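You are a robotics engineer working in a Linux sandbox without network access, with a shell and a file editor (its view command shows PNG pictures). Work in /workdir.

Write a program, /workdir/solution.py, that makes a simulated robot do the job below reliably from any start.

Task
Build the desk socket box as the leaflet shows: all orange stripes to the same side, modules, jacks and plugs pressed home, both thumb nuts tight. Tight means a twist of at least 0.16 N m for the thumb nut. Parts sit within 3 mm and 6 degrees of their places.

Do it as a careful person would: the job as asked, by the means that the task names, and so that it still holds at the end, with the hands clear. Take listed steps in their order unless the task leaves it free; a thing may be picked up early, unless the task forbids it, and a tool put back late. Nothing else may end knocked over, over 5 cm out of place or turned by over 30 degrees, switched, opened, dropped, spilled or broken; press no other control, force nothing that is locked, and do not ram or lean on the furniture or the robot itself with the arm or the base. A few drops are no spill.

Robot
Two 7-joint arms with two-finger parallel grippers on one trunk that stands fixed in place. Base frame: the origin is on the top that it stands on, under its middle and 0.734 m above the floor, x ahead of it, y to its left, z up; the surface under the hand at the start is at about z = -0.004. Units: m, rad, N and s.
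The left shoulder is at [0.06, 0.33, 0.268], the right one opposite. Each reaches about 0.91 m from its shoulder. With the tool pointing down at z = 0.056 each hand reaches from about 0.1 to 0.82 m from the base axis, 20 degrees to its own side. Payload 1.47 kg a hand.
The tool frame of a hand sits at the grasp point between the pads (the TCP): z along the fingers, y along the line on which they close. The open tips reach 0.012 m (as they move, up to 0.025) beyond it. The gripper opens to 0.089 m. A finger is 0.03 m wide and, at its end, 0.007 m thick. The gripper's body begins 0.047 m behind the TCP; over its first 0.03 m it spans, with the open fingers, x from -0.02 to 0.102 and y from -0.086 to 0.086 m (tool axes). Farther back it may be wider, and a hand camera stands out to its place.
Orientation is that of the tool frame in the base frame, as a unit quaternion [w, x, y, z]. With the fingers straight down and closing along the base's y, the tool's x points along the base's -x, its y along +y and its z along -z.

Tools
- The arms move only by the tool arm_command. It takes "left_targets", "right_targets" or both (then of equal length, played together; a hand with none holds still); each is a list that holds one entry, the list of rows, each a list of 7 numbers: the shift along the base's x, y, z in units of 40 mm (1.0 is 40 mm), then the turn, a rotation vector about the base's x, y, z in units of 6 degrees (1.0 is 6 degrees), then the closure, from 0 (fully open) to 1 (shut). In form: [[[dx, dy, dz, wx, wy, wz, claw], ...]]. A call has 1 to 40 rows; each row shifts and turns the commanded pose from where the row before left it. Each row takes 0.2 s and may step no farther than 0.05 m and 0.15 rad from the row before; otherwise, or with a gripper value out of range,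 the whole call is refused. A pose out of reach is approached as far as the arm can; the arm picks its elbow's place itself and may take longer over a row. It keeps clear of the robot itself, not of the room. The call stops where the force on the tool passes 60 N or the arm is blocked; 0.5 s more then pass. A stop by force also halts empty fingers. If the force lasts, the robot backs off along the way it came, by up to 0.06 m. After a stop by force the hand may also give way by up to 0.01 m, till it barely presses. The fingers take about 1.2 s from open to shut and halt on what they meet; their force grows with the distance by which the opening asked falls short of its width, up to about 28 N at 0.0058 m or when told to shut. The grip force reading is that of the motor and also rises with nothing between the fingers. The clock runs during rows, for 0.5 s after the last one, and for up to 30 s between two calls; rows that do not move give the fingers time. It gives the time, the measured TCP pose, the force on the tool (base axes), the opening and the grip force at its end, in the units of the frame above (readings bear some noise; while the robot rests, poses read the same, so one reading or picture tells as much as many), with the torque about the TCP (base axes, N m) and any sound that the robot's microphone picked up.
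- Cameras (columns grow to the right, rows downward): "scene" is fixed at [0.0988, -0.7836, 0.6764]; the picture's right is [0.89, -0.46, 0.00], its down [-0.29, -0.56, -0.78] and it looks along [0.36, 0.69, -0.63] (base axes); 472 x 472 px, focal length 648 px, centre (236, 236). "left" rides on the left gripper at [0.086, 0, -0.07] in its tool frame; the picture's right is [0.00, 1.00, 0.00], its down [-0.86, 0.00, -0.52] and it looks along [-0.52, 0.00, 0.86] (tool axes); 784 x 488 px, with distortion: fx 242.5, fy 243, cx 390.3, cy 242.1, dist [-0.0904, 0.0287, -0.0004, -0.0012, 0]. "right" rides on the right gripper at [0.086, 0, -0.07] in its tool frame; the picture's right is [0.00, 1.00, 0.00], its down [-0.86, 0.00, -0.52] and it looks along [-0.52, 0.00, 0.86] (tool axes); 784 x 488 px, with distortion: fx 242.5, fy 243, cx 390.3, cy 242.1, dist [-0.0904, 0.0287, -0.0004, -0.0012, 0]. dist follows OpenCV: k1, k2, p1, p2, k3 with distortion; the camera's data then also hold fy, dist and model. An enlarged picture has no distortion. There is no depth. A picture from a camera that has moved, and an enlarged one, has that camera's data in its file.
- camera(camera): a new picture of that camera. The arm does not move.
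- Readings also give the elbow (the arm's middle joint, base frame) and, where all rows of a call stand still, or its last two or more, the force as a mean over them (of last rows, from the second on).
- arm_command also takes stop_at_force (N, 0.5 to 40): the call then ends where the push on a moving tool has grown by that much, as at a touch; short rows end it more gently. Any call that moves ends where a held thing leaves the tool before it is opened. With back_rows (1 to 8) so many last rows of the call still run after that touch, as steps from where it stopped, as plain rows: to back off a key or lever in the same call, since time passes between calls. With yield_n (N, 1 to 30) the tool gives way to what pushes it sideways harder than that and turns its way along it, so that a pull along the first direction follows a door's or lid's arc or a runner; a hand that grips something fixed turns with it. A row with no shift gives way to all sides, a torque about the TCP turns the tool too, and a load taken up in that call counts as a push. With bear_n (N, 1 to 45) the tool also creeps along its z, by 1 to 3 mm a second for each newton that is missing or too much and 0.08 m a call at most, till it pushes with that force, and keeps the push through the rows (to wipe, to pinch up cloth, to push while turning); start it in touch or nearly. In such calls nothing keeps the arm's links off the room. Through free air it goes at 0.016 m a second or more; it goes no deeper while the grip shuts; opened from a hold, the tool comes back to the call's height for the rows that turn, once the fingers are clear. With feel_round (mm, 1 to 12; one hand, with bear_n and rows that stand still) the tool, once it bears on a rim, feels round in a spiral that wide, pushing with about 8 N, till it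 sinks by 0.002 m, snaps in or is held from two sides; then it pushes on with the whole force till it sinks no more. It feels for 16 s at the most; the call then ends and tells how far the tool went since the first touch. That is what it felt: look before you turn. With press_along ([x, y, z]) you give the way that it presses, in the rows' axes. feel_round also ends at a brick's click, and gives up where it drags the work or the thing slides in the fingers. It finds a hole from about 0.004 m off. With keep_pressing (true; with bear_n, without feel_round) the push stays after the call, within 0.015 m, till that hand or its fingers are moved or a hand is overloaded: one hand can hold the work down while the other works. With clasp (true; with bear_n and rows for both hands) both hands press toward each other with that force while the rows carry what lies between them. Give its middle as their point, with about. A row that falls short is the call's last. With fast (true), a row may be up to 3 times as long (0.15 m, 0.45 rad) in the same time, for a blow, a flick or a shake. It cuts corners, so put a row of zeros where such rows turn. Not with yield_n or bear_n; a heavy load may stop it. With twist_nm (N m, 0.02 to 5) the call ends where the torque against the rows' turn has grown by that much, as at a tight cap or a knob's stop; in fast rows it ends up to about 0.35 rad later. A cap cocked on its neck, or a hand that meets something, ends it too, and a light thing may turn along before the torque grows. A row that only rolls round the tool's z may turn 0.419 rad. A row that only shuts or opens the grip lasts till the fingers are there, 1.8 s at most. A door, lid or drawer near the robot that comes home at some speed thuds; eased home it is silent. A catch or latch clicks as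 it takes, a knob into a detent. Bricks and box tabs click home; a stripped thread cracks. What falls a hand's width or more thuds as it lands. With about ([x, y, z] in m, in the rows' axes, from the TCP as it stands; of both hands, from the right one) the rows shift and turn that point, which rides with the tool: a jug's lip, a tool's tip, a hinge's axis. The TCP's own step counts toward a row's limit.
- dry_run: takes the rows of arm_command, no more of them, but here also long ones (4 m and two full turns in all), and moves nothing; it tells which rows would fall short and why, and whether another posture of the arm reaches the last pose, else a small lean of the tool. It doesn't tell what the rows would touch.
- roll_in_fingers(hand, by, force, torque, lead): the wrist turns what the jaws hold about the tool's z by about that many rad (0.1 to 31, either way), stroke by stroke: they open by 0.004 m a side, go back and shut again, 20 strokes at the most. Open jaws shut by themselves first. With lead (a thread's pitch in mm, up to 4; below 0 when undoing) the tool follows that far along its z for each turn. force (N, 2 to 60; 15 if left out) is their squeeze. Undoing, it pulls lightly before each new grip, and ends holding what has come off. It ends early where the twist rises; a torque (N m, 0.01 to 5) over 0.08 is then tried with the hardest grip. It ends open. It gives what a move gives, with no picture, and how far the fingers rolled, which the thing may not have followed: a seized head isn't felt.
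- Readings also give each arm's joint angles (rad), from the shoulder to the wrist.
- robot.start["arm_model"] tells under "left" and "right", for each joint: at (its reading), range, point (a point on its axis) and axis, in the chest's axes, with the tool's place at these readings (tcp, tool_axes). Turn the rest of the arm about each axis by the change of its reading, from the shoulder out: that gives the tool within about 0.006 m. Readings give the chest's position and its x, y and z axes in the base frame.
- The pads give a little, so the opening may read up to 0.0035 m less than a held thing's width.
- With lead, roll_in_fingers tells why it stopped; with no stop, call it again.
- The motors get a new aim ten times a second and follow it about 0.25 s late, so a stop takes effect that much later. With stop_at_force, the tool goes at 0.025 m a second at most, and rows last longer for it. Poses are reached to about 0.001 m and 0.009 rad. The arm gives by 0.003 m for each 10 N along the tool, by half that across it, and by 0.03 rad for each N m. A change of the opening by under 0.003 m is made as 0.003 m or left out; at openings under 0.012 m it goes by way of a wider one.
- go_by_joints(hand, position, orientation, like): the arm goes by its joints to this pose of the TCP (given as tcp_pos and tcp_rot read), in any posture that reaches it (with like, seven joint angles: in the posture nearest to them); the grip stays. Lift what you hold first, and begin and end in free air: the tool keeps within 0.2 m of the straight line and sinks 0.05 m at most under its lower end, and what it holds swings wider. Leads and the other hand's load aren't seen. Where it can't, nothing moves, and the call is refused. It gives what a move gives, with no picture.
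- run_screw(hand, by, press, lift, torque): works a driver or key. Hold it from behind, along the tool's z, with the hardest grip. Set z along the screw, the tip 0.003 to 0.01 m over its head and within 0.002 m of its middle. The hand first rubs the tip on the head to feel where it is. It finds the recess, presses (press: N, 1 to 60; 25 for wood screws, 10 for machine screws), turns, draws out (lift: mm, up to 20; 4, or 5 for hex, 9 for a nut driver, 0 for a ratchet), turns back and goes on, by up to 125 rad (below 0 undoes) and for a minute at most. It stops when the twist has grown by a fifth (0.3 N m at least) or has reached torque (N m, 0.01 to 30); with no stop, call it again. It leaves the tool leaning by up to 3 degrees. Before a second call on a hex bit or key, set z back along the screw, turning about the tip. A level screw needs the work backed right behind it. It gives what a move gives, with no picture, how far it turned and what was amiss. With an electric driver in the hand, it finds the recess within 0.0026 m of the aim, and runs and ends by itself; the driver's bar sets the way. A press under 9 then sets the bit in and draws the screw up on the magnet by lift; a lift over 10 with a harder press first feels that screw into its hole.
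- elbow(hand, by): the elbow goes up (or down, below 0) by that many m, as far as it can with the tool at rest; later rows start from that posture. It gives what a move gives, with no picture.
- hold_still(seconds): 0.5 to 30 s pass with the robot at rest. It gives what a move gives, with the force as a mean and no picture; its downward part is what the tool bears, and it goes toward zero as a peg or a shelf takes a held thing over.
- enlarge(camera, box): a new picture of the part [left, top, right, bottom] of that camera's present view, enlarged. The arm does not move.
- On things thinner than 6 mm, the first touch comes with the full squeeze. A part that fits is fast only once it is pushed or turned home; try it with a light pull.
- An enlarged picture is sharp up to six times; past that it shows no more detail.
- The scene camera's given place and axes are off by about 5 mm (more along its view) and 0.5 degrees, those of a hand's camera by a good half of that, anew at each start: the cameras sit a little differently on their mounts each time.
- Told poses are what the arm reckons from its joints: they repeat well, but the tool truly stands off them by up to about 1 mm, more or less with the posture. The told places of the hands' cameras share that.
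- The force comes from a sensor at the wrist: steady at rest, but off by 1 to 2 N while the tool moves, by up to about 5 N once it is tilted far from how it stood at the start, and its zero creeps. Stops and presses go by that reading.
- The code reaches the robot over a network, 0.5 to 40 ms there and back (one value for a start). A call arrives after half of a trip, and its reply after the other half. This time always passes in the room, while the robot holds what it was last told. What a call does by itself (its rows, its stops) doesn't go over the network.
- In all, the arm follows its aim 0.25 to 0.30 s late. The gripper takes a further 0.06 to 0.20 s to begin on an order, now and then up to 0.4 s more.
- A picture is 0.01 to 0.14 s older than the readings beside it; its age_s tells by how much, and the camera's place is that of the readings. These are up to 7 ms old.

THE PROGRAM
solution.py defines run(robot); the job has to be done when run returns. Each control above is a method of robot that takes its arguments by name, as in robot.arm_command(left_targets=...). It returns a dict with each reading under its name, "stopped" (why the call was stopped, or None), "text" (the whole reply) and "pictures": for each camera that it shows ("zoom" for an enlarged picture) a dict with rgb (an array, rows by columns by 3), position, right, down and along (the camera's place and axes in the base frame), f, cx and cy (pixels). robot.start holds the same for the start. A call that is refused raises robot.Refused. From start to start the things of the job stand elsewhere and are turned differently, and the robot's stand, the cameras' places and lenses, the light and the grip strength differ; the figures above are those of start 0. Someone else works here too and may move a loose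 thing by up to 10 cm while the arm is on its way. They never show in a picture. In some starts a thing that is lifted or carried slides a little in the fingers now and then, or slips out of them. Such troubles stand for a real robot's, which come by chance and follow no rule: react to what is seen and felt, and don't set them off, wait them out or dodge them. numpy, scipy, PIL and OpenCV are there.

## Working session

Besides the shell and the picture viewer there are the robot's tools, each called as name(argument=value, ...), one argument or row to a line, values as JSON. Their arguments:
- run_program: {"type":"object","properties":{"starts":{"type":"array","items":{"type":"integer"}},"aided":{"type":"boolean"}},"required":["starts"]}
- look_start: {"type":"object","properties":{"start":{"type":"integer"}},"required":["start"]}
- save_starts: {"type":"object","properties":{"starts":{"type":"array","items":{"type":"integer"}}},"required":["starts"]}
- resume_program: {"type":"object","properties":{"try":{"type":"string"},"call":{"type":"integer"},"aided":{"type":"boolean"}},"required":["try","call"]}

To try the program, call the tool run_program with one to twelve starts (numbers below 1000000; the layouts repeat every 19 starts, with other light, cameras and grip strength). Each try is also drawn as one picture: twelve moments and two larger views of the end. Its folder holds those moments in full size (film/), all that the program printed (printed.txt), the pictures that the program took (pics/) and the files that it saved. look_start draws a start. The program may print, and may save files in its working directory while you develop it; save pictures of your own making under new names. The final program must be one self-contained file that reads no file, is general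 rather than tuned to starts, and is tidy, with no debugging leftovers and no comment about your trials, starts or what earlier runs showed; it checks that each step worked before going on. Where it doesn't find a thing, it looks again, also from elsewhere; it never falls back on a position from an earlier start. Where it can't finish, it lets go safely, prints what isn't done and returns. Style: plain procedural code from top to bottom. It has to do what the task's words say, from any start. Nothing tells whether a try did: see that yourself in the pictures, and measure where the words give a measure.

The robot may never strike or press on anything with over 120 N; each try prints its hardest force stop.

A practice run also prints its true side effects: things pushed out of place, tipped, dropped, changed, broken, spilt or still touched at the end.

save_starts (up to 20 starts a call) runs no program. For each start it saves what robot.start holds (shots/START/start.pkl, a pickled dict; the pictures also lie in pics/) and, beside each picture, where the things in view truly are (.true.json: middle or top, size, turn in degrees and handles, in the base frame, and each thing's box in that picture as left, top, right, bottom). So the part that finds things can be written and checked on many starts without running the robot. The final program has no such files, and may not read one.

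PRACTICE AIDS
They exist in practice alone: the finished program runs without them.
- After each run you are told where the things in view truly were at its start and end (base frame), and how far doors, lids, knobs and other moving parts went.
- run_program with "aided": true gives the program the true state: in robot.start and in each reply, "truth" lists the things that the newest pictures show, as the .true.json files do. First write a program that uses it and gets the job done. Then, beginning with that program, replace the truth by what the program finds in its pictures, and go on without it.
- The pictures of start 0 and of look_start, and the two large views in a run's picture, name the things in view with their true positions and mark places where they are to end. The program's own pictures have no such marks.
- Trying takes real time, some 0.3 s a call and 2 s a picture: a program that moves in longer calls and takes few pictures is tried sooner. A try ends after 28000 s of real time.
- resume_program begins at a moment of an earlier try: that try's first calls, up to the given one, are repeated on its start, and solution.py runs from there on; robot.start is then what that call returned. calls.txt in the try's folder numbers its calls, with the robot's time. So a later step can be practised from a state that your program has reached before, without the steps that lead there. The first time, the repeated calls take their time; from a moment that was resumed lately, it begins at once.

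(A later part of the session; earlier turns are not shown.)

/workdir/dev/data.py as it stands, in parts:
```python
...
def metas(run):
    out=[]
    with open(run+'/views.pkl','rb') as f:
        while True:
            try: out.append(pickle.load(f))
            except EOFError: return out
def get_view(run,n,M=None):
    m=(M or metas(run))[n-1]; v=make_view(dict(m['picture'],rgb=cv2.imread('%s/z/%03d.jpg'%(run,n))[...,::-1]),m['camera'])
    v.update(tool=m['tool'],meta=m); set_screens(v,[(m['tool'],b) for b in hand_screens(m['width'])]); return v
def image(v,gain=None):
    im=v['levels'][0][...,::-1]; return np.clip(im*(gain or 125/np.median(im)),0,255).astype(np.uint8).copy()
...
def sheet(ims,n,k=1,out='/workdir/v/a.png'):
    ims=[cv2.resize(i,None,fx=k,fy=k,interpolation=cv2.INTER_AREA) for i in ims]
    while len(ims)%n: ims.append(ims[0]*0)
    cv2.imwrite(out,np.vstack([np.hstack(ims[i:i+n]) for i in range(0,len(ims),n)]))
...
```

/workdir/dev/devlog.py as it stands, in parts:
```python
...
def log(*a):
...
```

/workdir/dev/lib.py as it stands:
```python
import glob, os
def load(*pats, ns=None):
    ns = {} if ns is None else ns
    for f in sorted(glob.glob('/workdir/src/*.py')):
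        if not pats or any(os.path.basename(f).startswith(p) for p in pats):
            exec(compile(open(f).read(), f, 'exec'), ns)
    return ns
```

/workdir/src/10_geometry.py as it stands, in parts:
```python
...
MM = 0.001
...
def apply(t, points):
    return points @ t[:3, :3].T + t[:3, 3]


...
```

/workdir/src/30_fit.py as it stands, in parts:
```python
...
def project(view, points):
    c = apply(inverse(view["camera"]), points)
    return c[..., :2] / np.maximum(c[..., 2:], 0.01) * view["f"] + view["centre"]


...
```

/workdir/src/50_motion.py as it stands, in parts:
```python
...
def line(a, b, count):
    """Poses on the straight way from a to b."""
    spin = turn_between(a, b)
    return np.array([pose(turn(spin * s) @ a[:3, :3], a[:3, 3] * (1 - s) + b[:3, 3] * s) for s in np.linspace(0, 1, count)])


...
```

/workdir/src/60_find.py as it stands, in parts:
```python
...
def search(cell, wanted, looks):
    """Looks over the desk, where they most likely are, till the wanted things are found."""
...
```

```bash
cd /workdir && dev/V 031_start41 3 0.55 29 30 31 37 38 39; dev/T 031_start37 535 975 150 | grep -v "TOUCH\|search" | head -90
```

```text
543.9 inspect purple jack -> purple jack 0.65 0.55 0.71 [-0.03 -0.26 -0.80] [0.18 0.40 1.38] {p71,72}
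551.0 gripped purple jack 24.1 of 24.0 off [0.10 -0.15 0.22] [-0.26 -0.31 -0.06] [-0.1 -0.1 0.4] 27.7
552.4 load purple jack 0.41 [0.23 0.04 0.16] [-0.01 0.02 0.01] or 0.60 [2.61 -0.22 -2.47] -5.25 {p73}
552.4 SLID
556.7 load purple jack 0.55 [-0.02 0.09 -0.00] [0.07 0.08 0.] or 0.58 [-1.53 0.18 1.86] 1.20 {p74}
561.3 put down purple jack 2.18 [-0.3 -0.1 0.3]
563.6 plan purple jack 5.20 direct 7.65 here 0.50 there 0.52
578.4 inspect purple jack -> purple jack 0.76 0.76 0.69 [-0.26 0.65 -2.20] [0.22 0.43 0.81] {p76,77}
584.4 gripped purple jack 19.1 of 17.0 off [0.53 0.62 0.29] [-0.25 -0.17 -0.09] [0.1 -0.2 1.3] 28.2
584.4 SETBACK the fingers missed the purple jack
587.9 ===== purple jack
602.5 plan purple jack 5.69 direct inf here 0.50 there 0.52 {p80}
616.3 inspect purple jack -> purple jack 0.58 0.45 0.51 [3.35 3.78 0.35] [0.9 -0.67 9.32] {p81,82}
622.2 gripped purple jack 16.9 of 17.0 off [0.97 -0.56 0.09] [0.13 0.19 -0.07] [0.2 0.1 0.1] 28.0
623.5 load purple jack 0.39 [-0.31 0. -0.30] [0.01 -0.05 -0.00] or 0.98 [-3.76 -0.14 8.70] 8.04 {p83}
623.5 SLID
631.1 load purple jack 0.61 [0.01 0.01 0.01] [-0.01 -0.00 0.01] or 0.87 [2.00 -0.18 -2.71] 0.79 {p84}
631.1 SLID
635.9 put down purple jack -1.92 [-0.3 -0.1 0.2]
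638.2 plan purple jack 0.95 direct 0.95 here 0.37 there 0.52
649.9 inspect purple jack -> purple jack 0.44 0.20 0.44 [5.18 6.75 -0.97] [2.86 -8.96 -1.99] {p86,87}
656.9 gripped purple jack 15.5 of 19.0 off [0.52 -0.08 -0.43] [0.25 -0.06 -0.03] [0. -0.4 1.] 27.7
658.2 load purple jack 0.36 [0.01 -0. -0.01] [-0.02 0.01 0.00] or 0.47 [0.63 0. -0.70] -0.09 {p88}
658.2 SETBACK can't see how the purple jack sits in the fingers
664.0 load purple jack 0.40 [0.04 0.00 0.03] [-0.03 0.01 0.01] or 0.50 [0.38 0. -0.27] 0.06 {p89}
668.8 put down purple jack 0.35 [-0.2 -0.4 1.2]
671.2 ===== purple jack
671.2 plan purple jack 0.95 direct 0.95 here 0.37 there 0.52
672.8 SETBACK the purple jack isn't where it was {p91}
677.4 ===== red jack
677.4 plan red jack 6.47 direct 10.08 here 0.60 there 0.54
683.9 inspect red jack -> red jack 0.85 0.84 0.85 [-0.08 0.41 0.25] [0.01 0.37 0.03] {p92,93}
692.4 gripped red jack 19.1 of 19.0 off [0.23 0.75 0.58] [0.12 0.09 0.08] [0. -0.3 0.3] 28.4
693.8 load red jack 0.62 [-0.26 0.00 -0.30] [-0.05 -0.02 0.01] or 0.76 [0.37 -0.05 -1.09] 0.85 {p94}
694.7 refused right from [0.241 -0.096 0.107] [0.833 -0.199 0.021 2.602 0.113 0.984 0.25] to [0.387 0.192 0.124] [0.692 0.601 0. 1.865 1.534 1.146 -2.
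700.6 load red jack 0.74 [0.04 -0.02 -0.06] [-0.08 0.03 0.02] or 0.72 [-0.31 0.01 0.39] -0.80 {p95}
704.9 put down red jack 0.20 [-0.1 -0.4 1.2]
707.2 plan red jack 0.96 direct 0.96 here 0.37 there 0.54
712.4 inspect red jack -> red jack 0.88 0.88 0.88 [-0.07 0.02 0.32] [0.42 -0.74 -0.13] {p97,98}
720.8 gripped red jack 16.9 of 17.0 off [0.58 0.52 0.53] [0.06 0.01 0.06] [0. -0.7 0.5] 27.9
722.2 load red jack 0.92 [-0.1 -0.00 -0.00] [0.00 0.00 -0.00] or 0.85 [-0.63 0.03 0.61] 0.55 {p99}
726.8 load red jack 0.85 [0.01 -0.00 0.01] [0.00 0.20 -0.00] or 0.92 [-0.07 -0.01 0.15] 1.27 {p100}
726.8 seat seen 0.77 [-0.02 0.03 0.36] 0.28 {p101}
728.9 lined up [-0.01 -0.11 18.68] [0.01 0.12 0.25] lean 0.34
731.3 inserted [0.10 0.27 12.38] [-0.2 -0.3 0.8]
732.9 pushed [-0.39 0.38 5.78] [-1.9 -1.1 3.9]
740.0 press touch [0.72 0.04 5.98] [-0.2 -0.4 0.]
741.4 pressed [0.4 0.2 -0.7] [-2. -0.6 8.1] 0.0 [-0.99 -0.31 -4.5] 1.02
742.8 pressed [-0.1 0.1 -1.8] [-0.1 0.1 12.5] 0.0 [-3.28 -0.93 -9.] 3.37
744.1 >> heard: snap
744.1 pressed [0.1 -0.1 -5.9] [0.7 -0.3 13.3] 0.0 [-4.12 -1.10 -13.5] 4.23
747.0 press touch [0.52 -0.05 0.28] [0.1 0.2 0.3]
750.6 ===== purple jack
750.6 plan purple jack 6.23 direct 10.08 here 0.41 there 0.97
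757.3 inspect purple jack -> purple jack 0.39 0.27 0.26 [-6.93 -0.16 0.70] [-0.07 -0.05 2.75] {p102,103}
757.3 SETBACK the purple jack isn't what it seemed
761.9 ===== purple jack
803.5 SETBACK can't find the purple jack {p109}
807.6 ===== purple jack
810.4 plan purple jack 1.65 direct 1.65 here 0.37 there 0.97 {p110}
817.0 inspect purple jack -> purple jack 0.44 0.44 0.44 [0.91 -1.19 0.12] [-1.22 1.35 0.35] {p111,112}
822.8 gripped purple jack 16.6 of 19.0 off [-0.41 0.57 -0.09] [0.00 -0.39 -0.20] [-0.2 -0.5 0.6] 27.6
824.2 load purple jack 0.38 [0.23 -0.04 0.20] [0.04 -0. -0.01] or 0.61 [1.80 0.70 -1.08] -3.37 {p113}
824.2 SLID
827.9 load purple jack 0.58 [0.04 0.02 -0.03] [0.01 0.13 -0.00] or 0.81 [7.50 0.11 7.04] -13.58 {p114}
827.9 seat seen 0.91 [-0.06 0.02 0.23] -0.17 {p115}
829.9 lined up [-0.00 -0.29 17.99] [-0.10 -0.05 0.16] lean 13.73
831.4 inserted [-0.52 0.35 17.88] [-1.3 -0.2 3.4]
833.0 pushed [-0.49 0.34 17.67] [0.1 -0.6 0.9]
850.2 >> the right tool went since the first touch: [-0.00, -0.00, -0.00]
850.2 felt [4.76 0.09 17.02] [2. -0.8 6.6]
866.9 >> the right tool went since the first touch: [-0.00, -0.00, -0.00]
866.9 felt [5.12 0.29 16.93] [5.4 -6. 7.]
869.5 load purple jack 0.36 [-0.31 0.00 -0.25] [0.01 -0.01 -0.00] or 0.73 [4.57 -0.00 8.84] -13.66 {p116}
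869.5 SLID
869.5 seat seen 0.77 [-0.07 0.11 0.45] -0.04 {p117}
870.7 load purple jack 0.24 [0.02 -0. 0.01] [-0.01 0.00 0.00] or 0.69 [-8.59 0.00 1.11] -3.31 {p118}
870.7 SLID
870.7 seat seen 0.82 [-0.23 0.04 0.14] -0.01 {p119}
871.8 load purple jack 0.68 [-0.01 0. -0.00] [-0.02 -0.01 0.00] or 0.80 [3.75 -0.00 4.22] 1.88 {p120}
871.8 seat seen 0.77 [-0.06 -0.05 0.17] -0.00 {p121}
873.9 lined up [-0.11 -0.39 18.95] [0.02 0.19 -0.11] lean 30.58
876.4 inserted [-0.31 0.05 8.68] [-2.9 -2.2 9.8]
885.2 press touch [0.32 0.06 15.71] [0.3 -0.6 0.6]
886.5 pressed [0.8 -0.1 0.] [0. 0.4 7.6] 0.0 [-0.72 -0.50 -4.5] 0.82
887.9 pressed [0.8 0. -0.2] [-3.2 0.5 16.8] 0.0 [-2.40 -0.40 -9.] 2.43
889.5 pressed [0.6 -0.1 -0.3] [-1.6 1.7 24.3] 0.0 [-5.68 -0.35 -13.5] 5.61
890.9 pressed [0.4 0. -0.5] [-1.8 -0.5 32.4] 0.0 [-7.95 0.39 -18.] 7.66
892.2 pressed [0.3 -0.2 -0.8] [-2.2 0.7 40.5] 0.0 [-10.13 -0.06 -22.5] 9.88
893.6 pressed [0.2 -0.1 -0.9] [-4.4 -0.5 51.8] 0.0 [-12.41 0.28 -27.] 12.03
```

View /workdir/v/a.png

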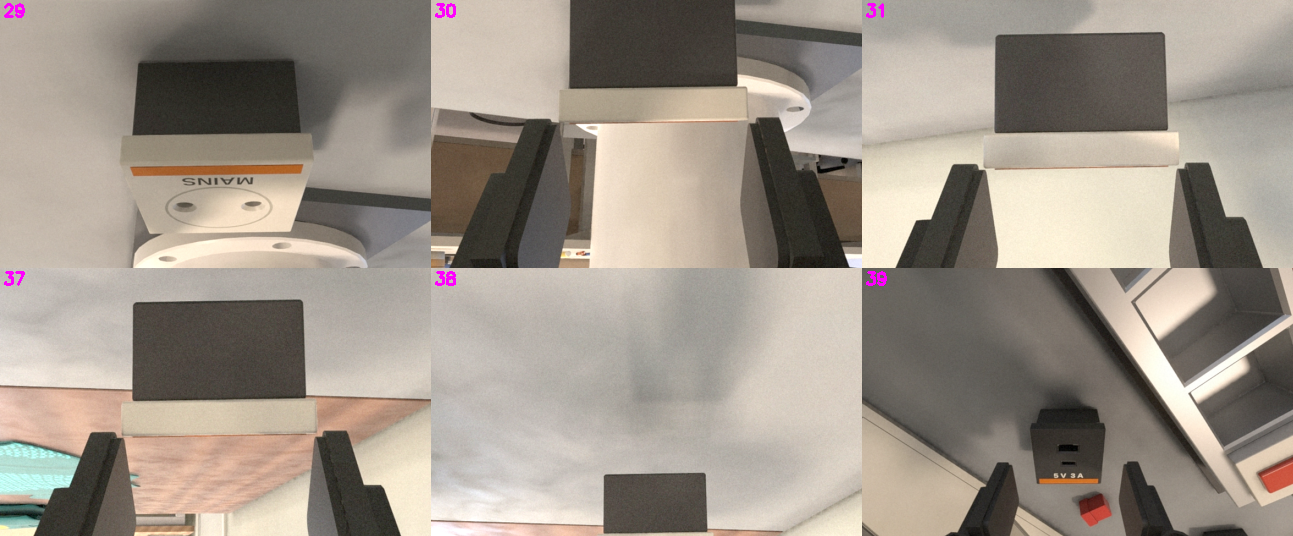

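```bash
cd /workdir && cat dev/O; dev/O "purple jack" 4 0.45 031_start37 72 73 77 82 83 87 88 103 112 113 114 120
```

```text
#!/usr/bin/env python3
"""O name cols scale run n.. run n..: pictures with the pose of the named things (as held after that picture) drawn in"""
exec(open('/workdir/dev/data.py').read())
ims=[]
for a in sys.argv[4:]:
    if not a.isdigit(): run=sorted(glob.glob('/workdir/runs/%s*'%a),key=len)[0]; M=metas(run); continue
    n=int(a); v=get_view(run,n,M); im=image(v)
    for m,col in ((M[n-1],(0,0,255)),(M[min(n,len(M)-1)],(0,255,0))):
        for name,t in m['things']+([(m['held'],M[n-1]['tool']@m['in_hand'])] if m['held'] and M[n-1]['held'] else []):
            if sys.argv[1] in name and t is not None: draw(v,SHAPES[name],t,im,col,int(2.6/float(sys.argv[3])))
    cv2.putText(im,a,(5,45),0,1.5,(255,0,255),4); ims.append(im)
sheet(ims,int(sys.argv[2]),float(sys.argv[3]))
```

View /workdir/v/a.png

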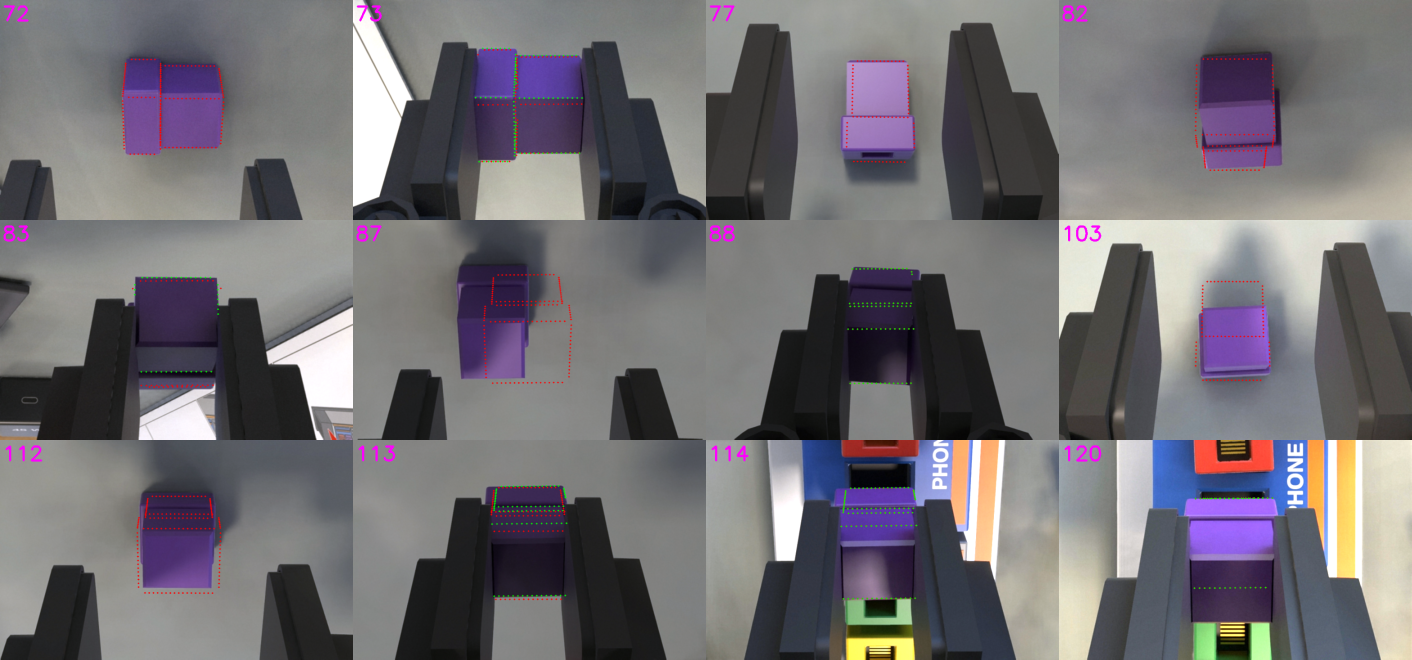

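```bash
cd /workdir && python3 dev/ins.py 031 "jack" | cut -c1-210 | head -50; grep -n "8[0-9] N\|6[0-9] N" runs/031_start28/log.txt | cut -c1-200 | head -3
```

```text
jack 91 90 94 86 67 93 80 84 90 95 93 89 86 78 96 78 90 80 99 87 92 92 72 96 88 100 90 98 89 80 88 89 87 79 92 92 79 86 99 88 92 79 90 100 92 87 91 82 92 67 76 58 [37:87  0.43 0.21 0.43 9] 83 89 [37:103 at it s
655: 800.5   >> heard: snap | stopped in row 4 (right hand): the force on the tool passed its limit at 87 N (the readings are from after the stop); the commanded pose is now the measured one
```

```bash
cd /workdir && cat > dev/I <<'E'
#!/usr/bin/env python3
"""I run word: insertions"""
import sys,re,glob
def c(l): return re.sub(r'(\.\d)\d+',r'\1',re.sub(r' +',' ',l[7:])).replace('[ ','[').replace(' ]',']')
for r in sorted(glob.glob('/workdir/runs/%s*'%sys.argv[1])):
  L=open(r+'/log.txt').read().split('\n'); cur=''
  for i,l in enumerate(L):
    if '=====' in l: cur=l
    if 'lined up' in l and re.search(sys.argv[2],cur):
        prev=[x for x in L[max(0,i-14):i] if 'seat seen' in x][-1]
        out=[]
        for x in L[i+1:i+14]:
            if re.search('STATE|seat seen|load',x): break
            if re.search('inserted|pushed|felt',x): out.append(re.sub(r'\] \[.*',']',c(x)).replace('inserted','i').replace('pushed','p').replace('felt','f'))
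        print(r[-2:],l[:6],cur.split()[2][:3],c(prev)[10:13],c(l).split('lean')[1],' '.join(out))
E
chmod +x dev/I; dev/I 031 jack; dev/T 031_start28 789 806 200
```

```text
27  402.7 yel 0.8  0.1 i [0.1 0.5 6.8]
27  475.6 gre 0.8  5.2 i [-0.5 0.5 13.1] p [-0.6 0.8 13.3] f [-0.1 -0.4 3.3]
27  579.2 pur 0.8  0.3 i [-0.6 0.2 13.3] p [-0.6 0.2 13.0] f [-0.0 -0.4 1.9]
27  645.0 red 0.7  4.8 i [-0.5 -0.1 5.9]
28  492.4 yel 0.8  0.1 i [-0.6 0.6 9.4]
28  573.8 gre 0.9  2.2 i [-0.6 -0.2 12.6] p [-0.4 -0.2 12.6] f [-1.0 -0.2 4.1]
28  701.0 pur 0.9  9.9 i [-0.6 0.5 14.1] p [-0.7 0.4 14.1] f [-0.4 -0.9 5.8]
28  781.1 red 0.8  9.5 i [0.1 0.2 13.7] p [-0.0 0.4 13.7] f [-0.0 -0.2 5.1]
29  472.7 yel 0.8  0.4 i [0.6 0.7 9.2]
29  550.9 gre 0.9  0.1 i [-0.1 -0.4 12.7] p [-0.2 -0.3 12.7] f [-0.6 -0.1 3.9]
29  679.1 pur 0.9  0.5 i [-1.2 0.0 12.8] p [-0.9 0.2 6.5]
29  768.6 red 0.8  0.1 i [-0.2 0.4 12.8] p [-0.1 0.7 13.1] f [-0.5 -0.2 3.5]
34  418.1 yel 0.8  0.1 i [-0.0 -0.1 13.2] p [-0.0 -0.1 13.2] f [0.4 -0.8 2.2]
34  487.5 gre 0.9  0.1 i [-0.0 -0.2 12.5] p [0.1 -0.0 12.7] f [-0.8 -0.2 -1.0]
34  558.1 pur 0.9  0.4 i [0.0 -0.1 13.3] p [0.1 -0.1 13.2] f [0.0 0.9 1.8]
34  653.8 red 0.8  0.3 i [-0.2 0.5 13.2] p [-0.1 0.6 13.3] f [-0.6 0.3 0.5]
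36  486.8 yel 0.9  0.1 i [0.2 0.4 6.5]
36  550.4 gre 0.9  0.0 i [-0.1 0.0 5.9]
36  617.6 pur 0.9  0.4 i [-0.3 0.2 6.3]
36  714.3 red 0.8  0.3 i [-0.2 -0.1 13.1] p [-0.3 -0.1 13.2] f [0.1 -0.3 1.8]
37  432.4 yel 0.8  0.3 i [0.4 0.5 9.3]
37  512.6 gre 0.8  0.6 i [-0.3 0.3 5.9]
37  728.9 red 0.7  0.3 i [0.1 0.2 12.3] p [-0.3 0.3 5.7]
37  829.9 pur 0.9  13.7 i [-0.5 0.3 17.8] p [-0.4 0.3 17.6] f [4.7 0.0 17.0] f [5.1 0.2 16.9]
37  873.9 pur 0.7  30.5 i [-0.3 0.0 8.6]
37 1001.5 pur 0.9  0.3 i [-0.0 -0.1 13.1] p [0.1 0.1 5.9]
39  420.6 yel 0.9  0.1 i [-0.4 0.3 6.8]
39  505.0 gre 0.9  0.4 i [-0.3 -0.3 5.4]
39  605.3 pur 0.9  0.5 i [-0.4 0.4 13.2] p [-0.3 0.4 13.3] f [-0.3 -0.0 2.8]
39  669.8 red 0.8  0.1 i [-0.0 0.2 12.5] p [-0.2 0.0 5.6]
41  605.5 yel 0.8  0.1 i [0.3 0.9 9.1]
41  683.4 gre 0.8  0.1 i [-0.8 -0.1 12.7] p [-0.8 -0.0 12.9] f [-1.4 -0.9 3.6]
41  765.9 pur 0.9  0.4 i [-0.1 0.1 13.3] p [-0.1 0.1 12.9] f [-0.7 0.3 3.9]
41  873.3 red 0.8  0.2 i [-0.5 -0.1 13.3] p [-0.7 -0.3 13.1] f [-1.0 -0.8 4.7]
42  424.6 yel 0.8  0.3 i [-0.0 0.6 7.1]
42  512.5 gre 0.9  0.4 i [-0.8 0.2 6.5]
42  601.8 pur 0.8  0.8 i [-0.4 -0.0 6.3]
42  674.5 red 0.8  0.1 i [-0.1 0.2 5.7]
44  518.7 yel 0.8  0.2 i [0.1 0.1 5.9]
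44  601.5 gre 0.8  0.6 i [-0.4 -0.3 11.7] p [-0.5 0.1 4.9]
44  671.6 pur 0.9  0.3 i [-0.3 -0.1 5.7]
44  783.5 red 0.8  0.5 i [-0.3 -0.1 12.4] p [-0.2 0.3 5.7]
794.6 >> stopped in row 7 TOUCH
794.6 press touch [-0.78 -0.8 6.65] [0.2 -0.3 1.3]
795.9 pressed [0.5 0.6 -0.4] [-1.7 -1.6 10.9] 0.0 [-0.71 -0.54 -4.5] 0.87
797.5 pressed [0.5 0.8 -1.1] [-2.6 -1.3 19.9] 0.0 [-2.86 -2.33 -9.] 3.60
799.0 pressed [-0.4 0.5 -2.] [-1.1 -2.3 27.8] 0.0 [-5.47 -4.18 -13.5] 6.75
800.5 >> heard: snap | stopped in row 4: the force on the tool passed its limit at 87 N (the readings are from after the stop)
800.5 pressed [-2.5 -1.5 -5.4] [-0.1 -0.6 0.3] 0.0 [-0. -0. -0.] 0.0
802.1 >> stopped in row 2 TOUCH
802.1 press touch [-1.28 -1.7 1.05] [-0.4 -0.9 1.5]
805.6 ===== end cap
805.6 plan end cap 2.94 direct 2.94 here 0.63 there 0.24
```

```bash
cd /workdir && python3 - <<'E'
import glob,re
rows=[]
for r in sorted(glob.glob('runs/0[23]*')):
    try: L=open(r+'/log.txt').read().split('\n')
    except: continue
    cur=''
    for i,l in enumerate(L):
        if '=====' in l: cur=l[13:]
        if 'heard: snap' in l and 'jack' in cur or 'passed its limit' in l:
            m=re.search(r'limit at (\d+)',l); p=[x for x in L[i-2:i] if 'pressed' in x]
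            f=re.findall(r'\[([^\]]*)\]',p[-1]) if p else None
            rows.append((float(f[1].split()[2]) if f and len(f)>1 else 0, int(m.group(1)) if m else 0, r[5:8]+r[-2:], cur))
rows.sort()
print(' '.join('%.0f'%a for a,b,c,d in rows if not b))
for x in rows:
    if x[1]: print(x)
E
```

```text
0 0 0 0 0 0 0 0 0 0 0 0 0 0 0 0 0 0 0 0 0 0 2 3 3 4 5 5 5 5 5 5 6 6 6 6 6 6 6 6 6 6 7 7 7 8 10 10 10 11 11 12 12 13 13 14 14 15 17 18 18 20 21 22 22 23 28 34
(0, 60, '03127', 'thumb nut')
(0, 64, '03137', 'purple jack')
(14.9, 60, '03129', 'yellow jack')
(19.5, 60, '03030', 'yellow jack')
(22.2, 60, '03033', 'charger')
(26.0, 60, '03032', 'charger')
(26.0, 60, '03032', 'yellow jack')
(27.8, 87, '03128', 'red jack')
(35.4, 60, '03129', 'adaptor')
(35.8, 60, '03030', 'charger')
```

```bash
cd /workdir && grep -n -B6 -A5 "passed its limit" runs/031_start27/log.txt | cut -c1-190; dev/T 031_start27 985 1012 330 all | grep -v "blob\|check"; dev/T 031_start28 1005 1025 150; dev/T 031_start41 975 1035 150; dev/T 031_start43 120 165 170
```

```text
778-1046.3   picture 134 right
779-1046.3 seat seen 0.5871 [2.665 2.19  0.086] 0.3179
780-1051.0   picture 135 right
781-1051.0 load thumb nut 0.8796 [ 0.035 -0.015 -0.031] [ 0.005 -0.046 -0.014] or 0.9125 [ 0.264 -0.015 -0.257] -0.0778
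782-1051.0   picture 136 right
783-1051.0 seat seen 0.5622 [-0.139  0.159  0.961] -0.0489
784:1058.5   >> stopped in row 7 (right hand): the force on the tool passed its limit at 60 N (the readings are from after the stop); the commanded pose is now the measured one
785-1058.5 nut touch [ 1.822 -0.432  6.498]
786-1063.6 nut pull 8.3 [2.059 0.473 6.603]
787-1068.5 STATE placed thumb nut call 636
788-1068.5 strokes right 0.009 [-140. -200.]
789-1071.4 travel right 2 level 0.0973 planned [ 0.186 -0.406  0.     2.854 -0.     0.694  0.859] off 0.009
990.1 travel left 2 level 0.3 planned [-1.08 -0.475 0. 2.285 -0. 1.332 1.014] off 0.0238
994.1 travel right 2 level 0.105 planned [-0.258 -0.41 0. 2.866 -0.098 1.389 -0.096] off 0.009
995.4 >> right hand out of reach, approached as far as the arm can: row 1 (row 1: the arm would meet the robot's body; short by 0.03 m and 0.0 rad)
995.4 SETBACK the right arm didn't arrive: None
996.4 STATE setback thumb nut call 590
998.0 ===== thumb nut
998.0 plan thumb nut 11.54 direct inf here 4.95 there 2.51
1001.7 refused right from [0.158 -0.379 0.225] [-0.243 -0.658 -0.002 2.651 -0.093 1.845 -0.129] to [0.159 -0.375 0.105] [0.06 -0.5 0. 2.932 -0.227 1.39 -0.235] Refused: it found no way there; nothing moved would fall short: row 7 (row 7: the arm would meet the robot's body; short by 0.01 m and 0.052 rad; no clear posture reaches
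1001.7 SETBACK the right arm didn't arrive: None
1002.7 STATE setback thumb nut call 594
1002.7 ===== thumb nut
1002.7 plan thumb nut 11.60 direct inf here 5.00 there 2.51
1006.5 travel right 2 level 0.1351 planned [-0.572 -0.48 0. 2.811 0.036 1.516 0.048] off 0.017
1007.5 inspect thumb nut -> thumb nut 0.76 0.74 0.76 [0.04 0.17 0.01] [0.27 0.23 -0.27] {p126}
1008.5 in seat thumb nut 0.0 {p134}
1008.5 SETBACK the thumb nut isn't where it was
1012.2 ===== thumb nut
1012.2 plan thumb nut 7.83 direct inf here 2.16 there 1.69
1016.3 inspect thumb nut -> thumb nut 0.89 0.90 0.89 [-0.06 0.19 0.35] [-0.17 0.38 0.00] {p135,136}
1022.2 gripped thumb nut 24.3 of 24.2 off [0.13 1.01 -0.79] [0.07 -0.11 0.03] [-0.4 -0.3 1.4] 28.1
1023.5 >> stopped in row 4: the held thing left the tool
1023.5 SETBACK the thumb nut slipped out of the fingers
980.4 pushed [-0.19 -1.42 0.84] [-1.5 0.3 7.6]
987.5 ===== end cap
987.5 search ['end cap'] [0.321 -0.255 0.01]
992.8 search ['end cap'] [0.203 0.105 0.01] {p130}
1001.4 search ['end cap'] [0.469 0.405 0.01] {p131}
1007.9 search ['end cap'] [0.38 -0.555 0.01] {p132}
1015.9 search ['end cap'] [0.439 0.075 0.01] {p133}
1023.0 search ['end cap'] [0.203 0.615 0.01] {p134}
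1030.2 SETBACK can't find the end cap {p135}
122.9 slide [0.04 0.06 0. 0. 0. 0.20] ['white socket module', 'thumb nut']
122.9 plan white socket module 0.44 direct 0.44 here 0.22 there 0.22
127.9 inspect white socket module -> switch module 0.86 0.65 0.65 [0.06 0.06 -0.14] [-0.02 -0.06 -0.10] {p21,22}
127.9 SETBACK the white socket module isn't what it seemed
133.8 slide [0.04 0.06 0. 0. 0. 0.20] ['thumb nut']
133.8 plan thumb nut 2.99 direct 2.99 here 1.49 there 1.49
142.2 inspect thumb nut -> thumb nut 0.98 0.98 0.98 [0.13 0.12 -0.22] [0.01 -0.02 -0.55] {p23,24}
148.2 gripped thumb nut 24.8 of 24.2 off [0.52 -0.04 -0.56] [-0.08 0.23 0.08] [-0.2 -0.4 -0.1] 27.7
149.6 load thumb nut 0.88 [-0.13 -0.01 -0.19] [-0.00 -0.04 0.00] or 0.90 [-0.57 -0.03 0.17] -0.69 {p25}
154.6 load thumb nut 0.74 [0.00 0.00 -0.03] [0.01 -0.03 -0.00] or 0.79 [-0.39 -0.00 0.31] -0.58 {p26}
159.8 >> stopped in row 7 TOUCH {p27}
160.9 >> stopped in row 3 TOUCH
160.9 put down thumb nut 29.37 [0. -0.3 -0.5]
160.9 SETBACK something lies where the thumb nut was to be put down
```

```bash
cd /workdir && dev/V 031_start43 2 0.7 27 031_start41 130 136 137; dev/T 031_start41 988 995 150 all; dev/T 031_start41 1030 1045 150 all; grep "check end cap" runs/031_start41/log.txt; dev/T 031_start43 150 160 200 all
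```

```text
989.8 travel left 2 level 0.3 planned [-1.081 -0.474 0. 2.284 0. 1.332 2.584] off 0.0082
992.8 travel right 2 level 0.2934 planned [0.251 -0.723 0. 2.466 -0. 1.399 -1.844] off 0.0063
992.8 check thumb nut 0.99 {p130}
992.8 check charger 0.84
992.8 check stick light 0.75
992.8 blob black [732. 356.] end cap 0.20
992.8 blob black [668. 244.] data module 0.05
992.8 blob black [424. 304.] data module 0.14
992.8 blob black [660. 404.] end cap 0.18
992.8 blob black [208. 76.] None 0.0
992.8 search ['end cap'] [0.203 0.105 0.01]
1030.2 blob black [648. 420.] adaptor 0.37 {p135}
1030.2 blob black [84. 372.] switch module 0.20
1030.2 blob black [308. 364.] adaptor 0.09
1030.2 blob black [224. 388.] end cap 0.13
1030.2 blob black [168. 400.] adaptor 0.24
1030.2 blob black [656. 288.] data module 0.11
1030.2 blob black [48. 80.] data module 0.12
1030.2 blob black [116. 36.] None 0.0
1030.2 SETBACK can't find the end cap
1035.6 STATE setback end cap call 624
1035.6 ===== end cap
1035.6 search ['end cap'] [0.321 -0.255 0.01]
1038.9 travel right 2 level 0.2934 planned [0.251 -0.723 0. 2.466 -0. 1.399 -1.844] off 0.01
1038.9 check thumb nut 0.99 {p136}
1038.9 check charger 0.85
1038.9 check stick light 0.74
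1038.9 blob black [736. 356.] end cap 0.19
1038.9 blob black [672. 244.] data module 0.05
1038.9 blob black [664. 404.] end cap 0.17
1038.9 blob black [424. 304.] data module 0.16
1038.9 blob black [208. 76.] data module 0.06
1038.9 search ['end cap'] [0.203 0.105 0.01]
1043.3 travel right 2 level 0.3 planned [-1.081 -0.474 0. 2.284 -0. 1.332 -2.128] off 0.056
 111.9   check end cap 1.0
 132.6   check end cap 0.9859
 139.1   check end cap 0.8372
 444.0   check end cap 0.9808
 923.6   check end cap 0.7685
 954.1   check end cap 0.9742
1051.2   check end cap 0.7447
153.0 travel right 2 level 0.1048 planned [0.62 0.238 0. 2.122 -0.128 0.794 1.756] off 0.005
154.6 load thumb nut 0.74 [0.00 0.00 -0.03] [0.01 -0.03 -0.00] or 0.79 [-0.39 -0.00 0.31] -0.58 {p26}
154.6 blob white [272. 256.] None 0.0 {p27}
154.6 blob white [780. 484.] None 0.0
154.6 blob white [572. 220.] None 0.0
154.6 blob white [632. 340.] None 0.0
154.6 blob orange [396. 468.] data module 0.01
154.6 blob black [472. 304.] data module 0.10
154.6 blob black [612. 432.] charging module 0.07
159.8 >> stopped in row 7 TOUCH
```

View /workdir/v/a.png

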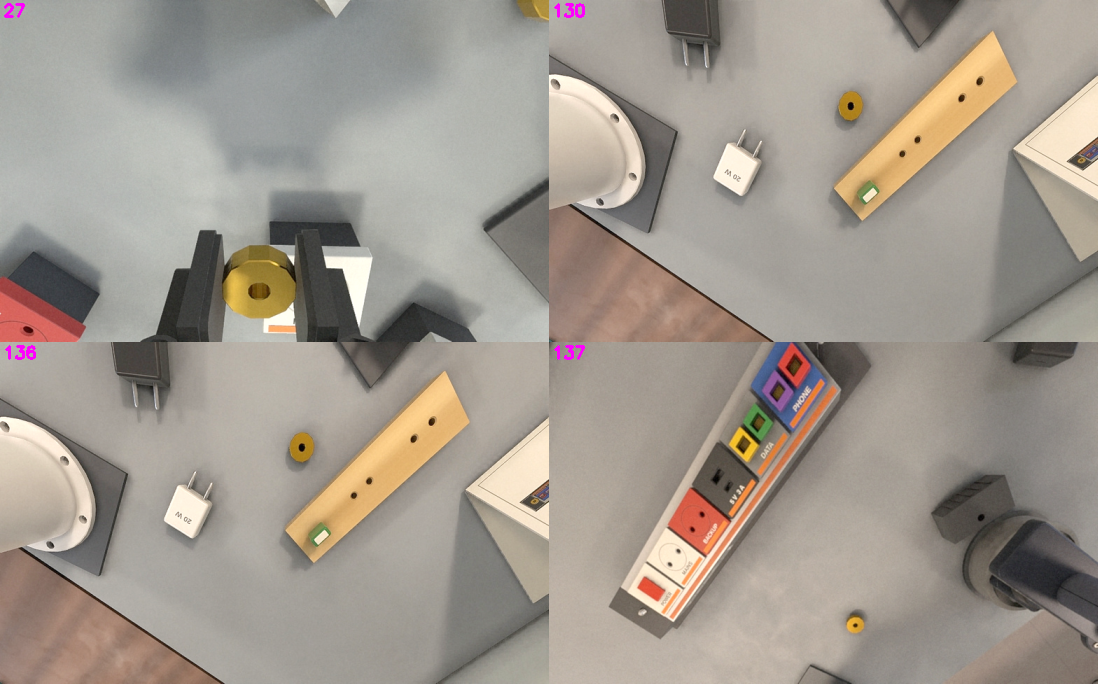

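```bash
cd /workdir && cat > /tmp/j.py <<'E'
exec(open('/workdir/dev/data.py').read())
ims=[]
for run,n,name in (('031_start41',165,'red jack'),('031_start41',165,'purple jack'),('031_start37',185,'red jack'),('031_start29',137,'red jack')):
    run='runs/'+run; M=metas(run); v=get_view(run,n,M); t=dict(M[n]['things'])[name]
    g=np.stack(np.meshgrid(np.arange(-12,12,0.06),np.arange(12,-12,-0.06)),-1); P=np.concatenate([g,np.full(g.shape[:2]+(1,),24.0)],-1)*MM
    px=project(v,apply(t,P)).astype(np.float32); im=cv2.remap(image(v),px,None,cv2.INTER_CUBIC)
    for k in range(-12,13,2):
        p=int((k+12)/0.06); cv2.line(im,(p,195),(p,205),(0,255,0)); cv2.line(im,(195,p),(205,p),(0,255,0))
    ims.append(im)
sheet(ims,4,0.9)
E
python3 /tmp/j.py
```

```text
(no output)
```

View /workdir/v/a.png

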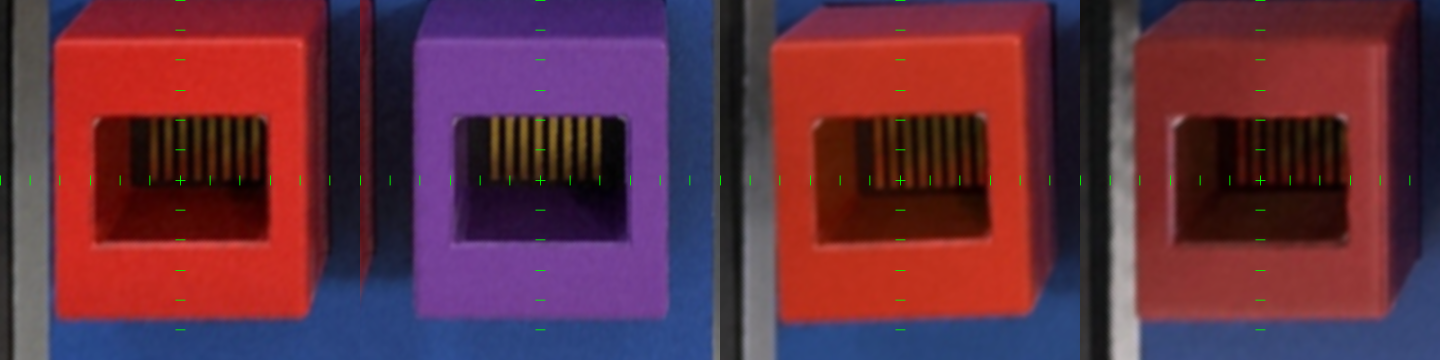

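```bash
cd /workdir && cat dev/ins.py dev/ed.py dev/ld.py
```

```text
exec(open('/workdir/dev/data.py').read())
import re
LOG=[]
def log(*a): LOG.append(a)
def replay(run,n,name,M):
    """inspect() again on pictures n-1 and n"""
    global view_of
    m=M[n-2]; c=offline_cell(0); c.desk=m['desk']; c.housing.rating=c.stand.rating=1
    for t,(_,p) in zip(c.things,m['things']):
        t.pose=p; t.rating=1 if t.kind is None else .7*(p is not None)
        t.seated=t.kind is not None and p is not None and np.abs(apply(inverse(c.housing.pose),p[:3,3])[:2]/(.17,.012)).max()<1
    V=[attach(c,get_view(run,k,M)) for k in (n,n-1)]; mid=onto_level(V[0],V[0]['size'][None]/2,c.desk+0.012)[0]; v=V[0]
    part=min([p for p in c.parts if p.pose is not None and p.name==name],key=lambda p:np.linalg.norm(centre_of(p)-mid))
    view_of=lambda *a: V.pop(); LOG.clear()
    try: inspect(c,v['arm'],part); err=''
    except Setback as e: err=str(e)
    return err,[l for l in LOG if l[0]=='inspect'],v,part
if __name__=='__main__':
    out={}; ims=[]
    for run in sorted(glob.glob('runs/%s*'%sys.argv[1])):
        M=metas(run)
        for l in open(run+'/log.txt'):
            if ' picture ' in l: n=int(l.split()[2])
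            g=re.search(r' inspect (.*) ->',l)
            if g and re.search(sys.argv[2],g[1]):
                err,L,v,part=replay(run,n,g[1],M)
                odd=err or L[0][4]<.55 or L[0][6]>L[0][5]+.2 or np.linalg.norm(L[0][8])>20
                out.setdefault(g[1].split()[-1],[]).append('[%s:%d %s %s]'%(run[-2:],n,err[-12:],L and '%.2f %.2f %.2f %.0f'%(*L[0][4:7],np.linalg.norm(L[0][8]))) if odd else '%.0f'%(100*L[0][4]))
                if odd: im=image(v) if part.pose is None else draw(v,part.shape,part.pose,r=9); cv2.putText(im,str(n),(5,45),0,1.5,(255,0,255),4); ims.append(im)
    for k,o in out.items(): print(k,' '.join(o))
    if ims: sheet(ims[:15],5,.32)
def sub(f,a,b,n=1):
    f=f if '/' in f else [x for x in __import__('glob').glob('/workdir/src/%s*.py'%f)][0]
    s=open(f).read(); assert s.count(a)>=1,(f,a); open(f,'w').write(s.replace(a,b) if n==0 else s.replace(a,b,n))
def redef(f,name,text):
    """replace top-level function `name` by text"""
    import re
    f=f if '/' in f else [x for x in __import__('glob').glob('/workdir/src/%s*.py'%f)][0]
    s=open(f).read(); m=re.search(r'^def %s\(.*?(?=^\S|\Z)'%name,s,re.S|re.M); assert m,(f,name)
    open(f,'w').write(s[:m.start()]+(text.strip('\n')+'\n\n\n' if text.strip() else '')+s[m.end():])
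exec(open('/workdir/dev/data.py').read())
import re
def first_loads(pat,name=None):
    """(run, picture number) of the first look at the load after each pick"""
    for run in sorted(glob.glob('runs/%s*'%pat)):
        g=None
        for l in open(run+'/log.txt'):
            if ' gripped ' in l: g=l
            elif ' picture ' in l and g:
                if name is None or name in g: yield run,int(l.split()[2])
                g=None
def load_view(run,n,M):
    v=get_view(run,n,M); m=M[n-1]; v['camera']=m['hand_camera']; set_screens(v,[(np.eye(4),b) for b in hand_screens(m['width'])]); return v,m
def judge(v,shape,in_hand):
    middle=apply(in_hand,shape['middle']); span = np.array([4 * MM, 0.8 * MM, 4 * MM, 1.5 * DEG, 6 * DEG, 1.5 * DEG])
    t, share = fit_pose(v, shape, in_hand, 0.3 * span, (0.15 * MM, 0.1 * MM, 0.15 * MM, 0.2 * DEG, 0.2 * DEG, 0.1 * DEG))
    slides = [np.array([x * MM, 0, z * MM, 0, angle * DEG, 0]) for x, z in ((0, 0), (0, 7), (-6, 3), (6, 3)) for angle in (-11, 0, 11)]
    slid, better = max((fit_pose(v, shape, nudged(in_hand, slide, middle), span, 0.4 * span) for slide in slides), key=lambda fit: fit[1] - 3 * off_by(fit[0], t))
    return t,share,slid,better,(apply(slid,shape['middle'])-middle)/MM,turn_between(in_hand,slid)[1]/DEG
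if __name__=='__main__':
    MM_={}; out={}
    for run,n in first_loads(sys.argv[1],sys.argv[2] if len(sys.argv)>2 else None):
        M=MM_.setdefault(run,None) or metas(run); MM_[run]=M; v,m=load_view(run,n,M)
        if not m['held']: continue
        t,share,slid,better,d,a=judge(v,SHAPES[m['held']],m['in_hand'])
        out.setdefault(m['held'].split()[-1],[]).append('%s%.0f/%.0f(%.1f,%.1f,%.0f)'%('*%s:%d:'%(run[-2:],n)*bool(better>share+.15+3*off_by(slid,t)),share*100,better*100,d[0],d[2],a))
    for k,o in out.items(): print(k,len(o),' '.join(x for x in o if len(sys.argv)>2 or x[0]=='*'))
```

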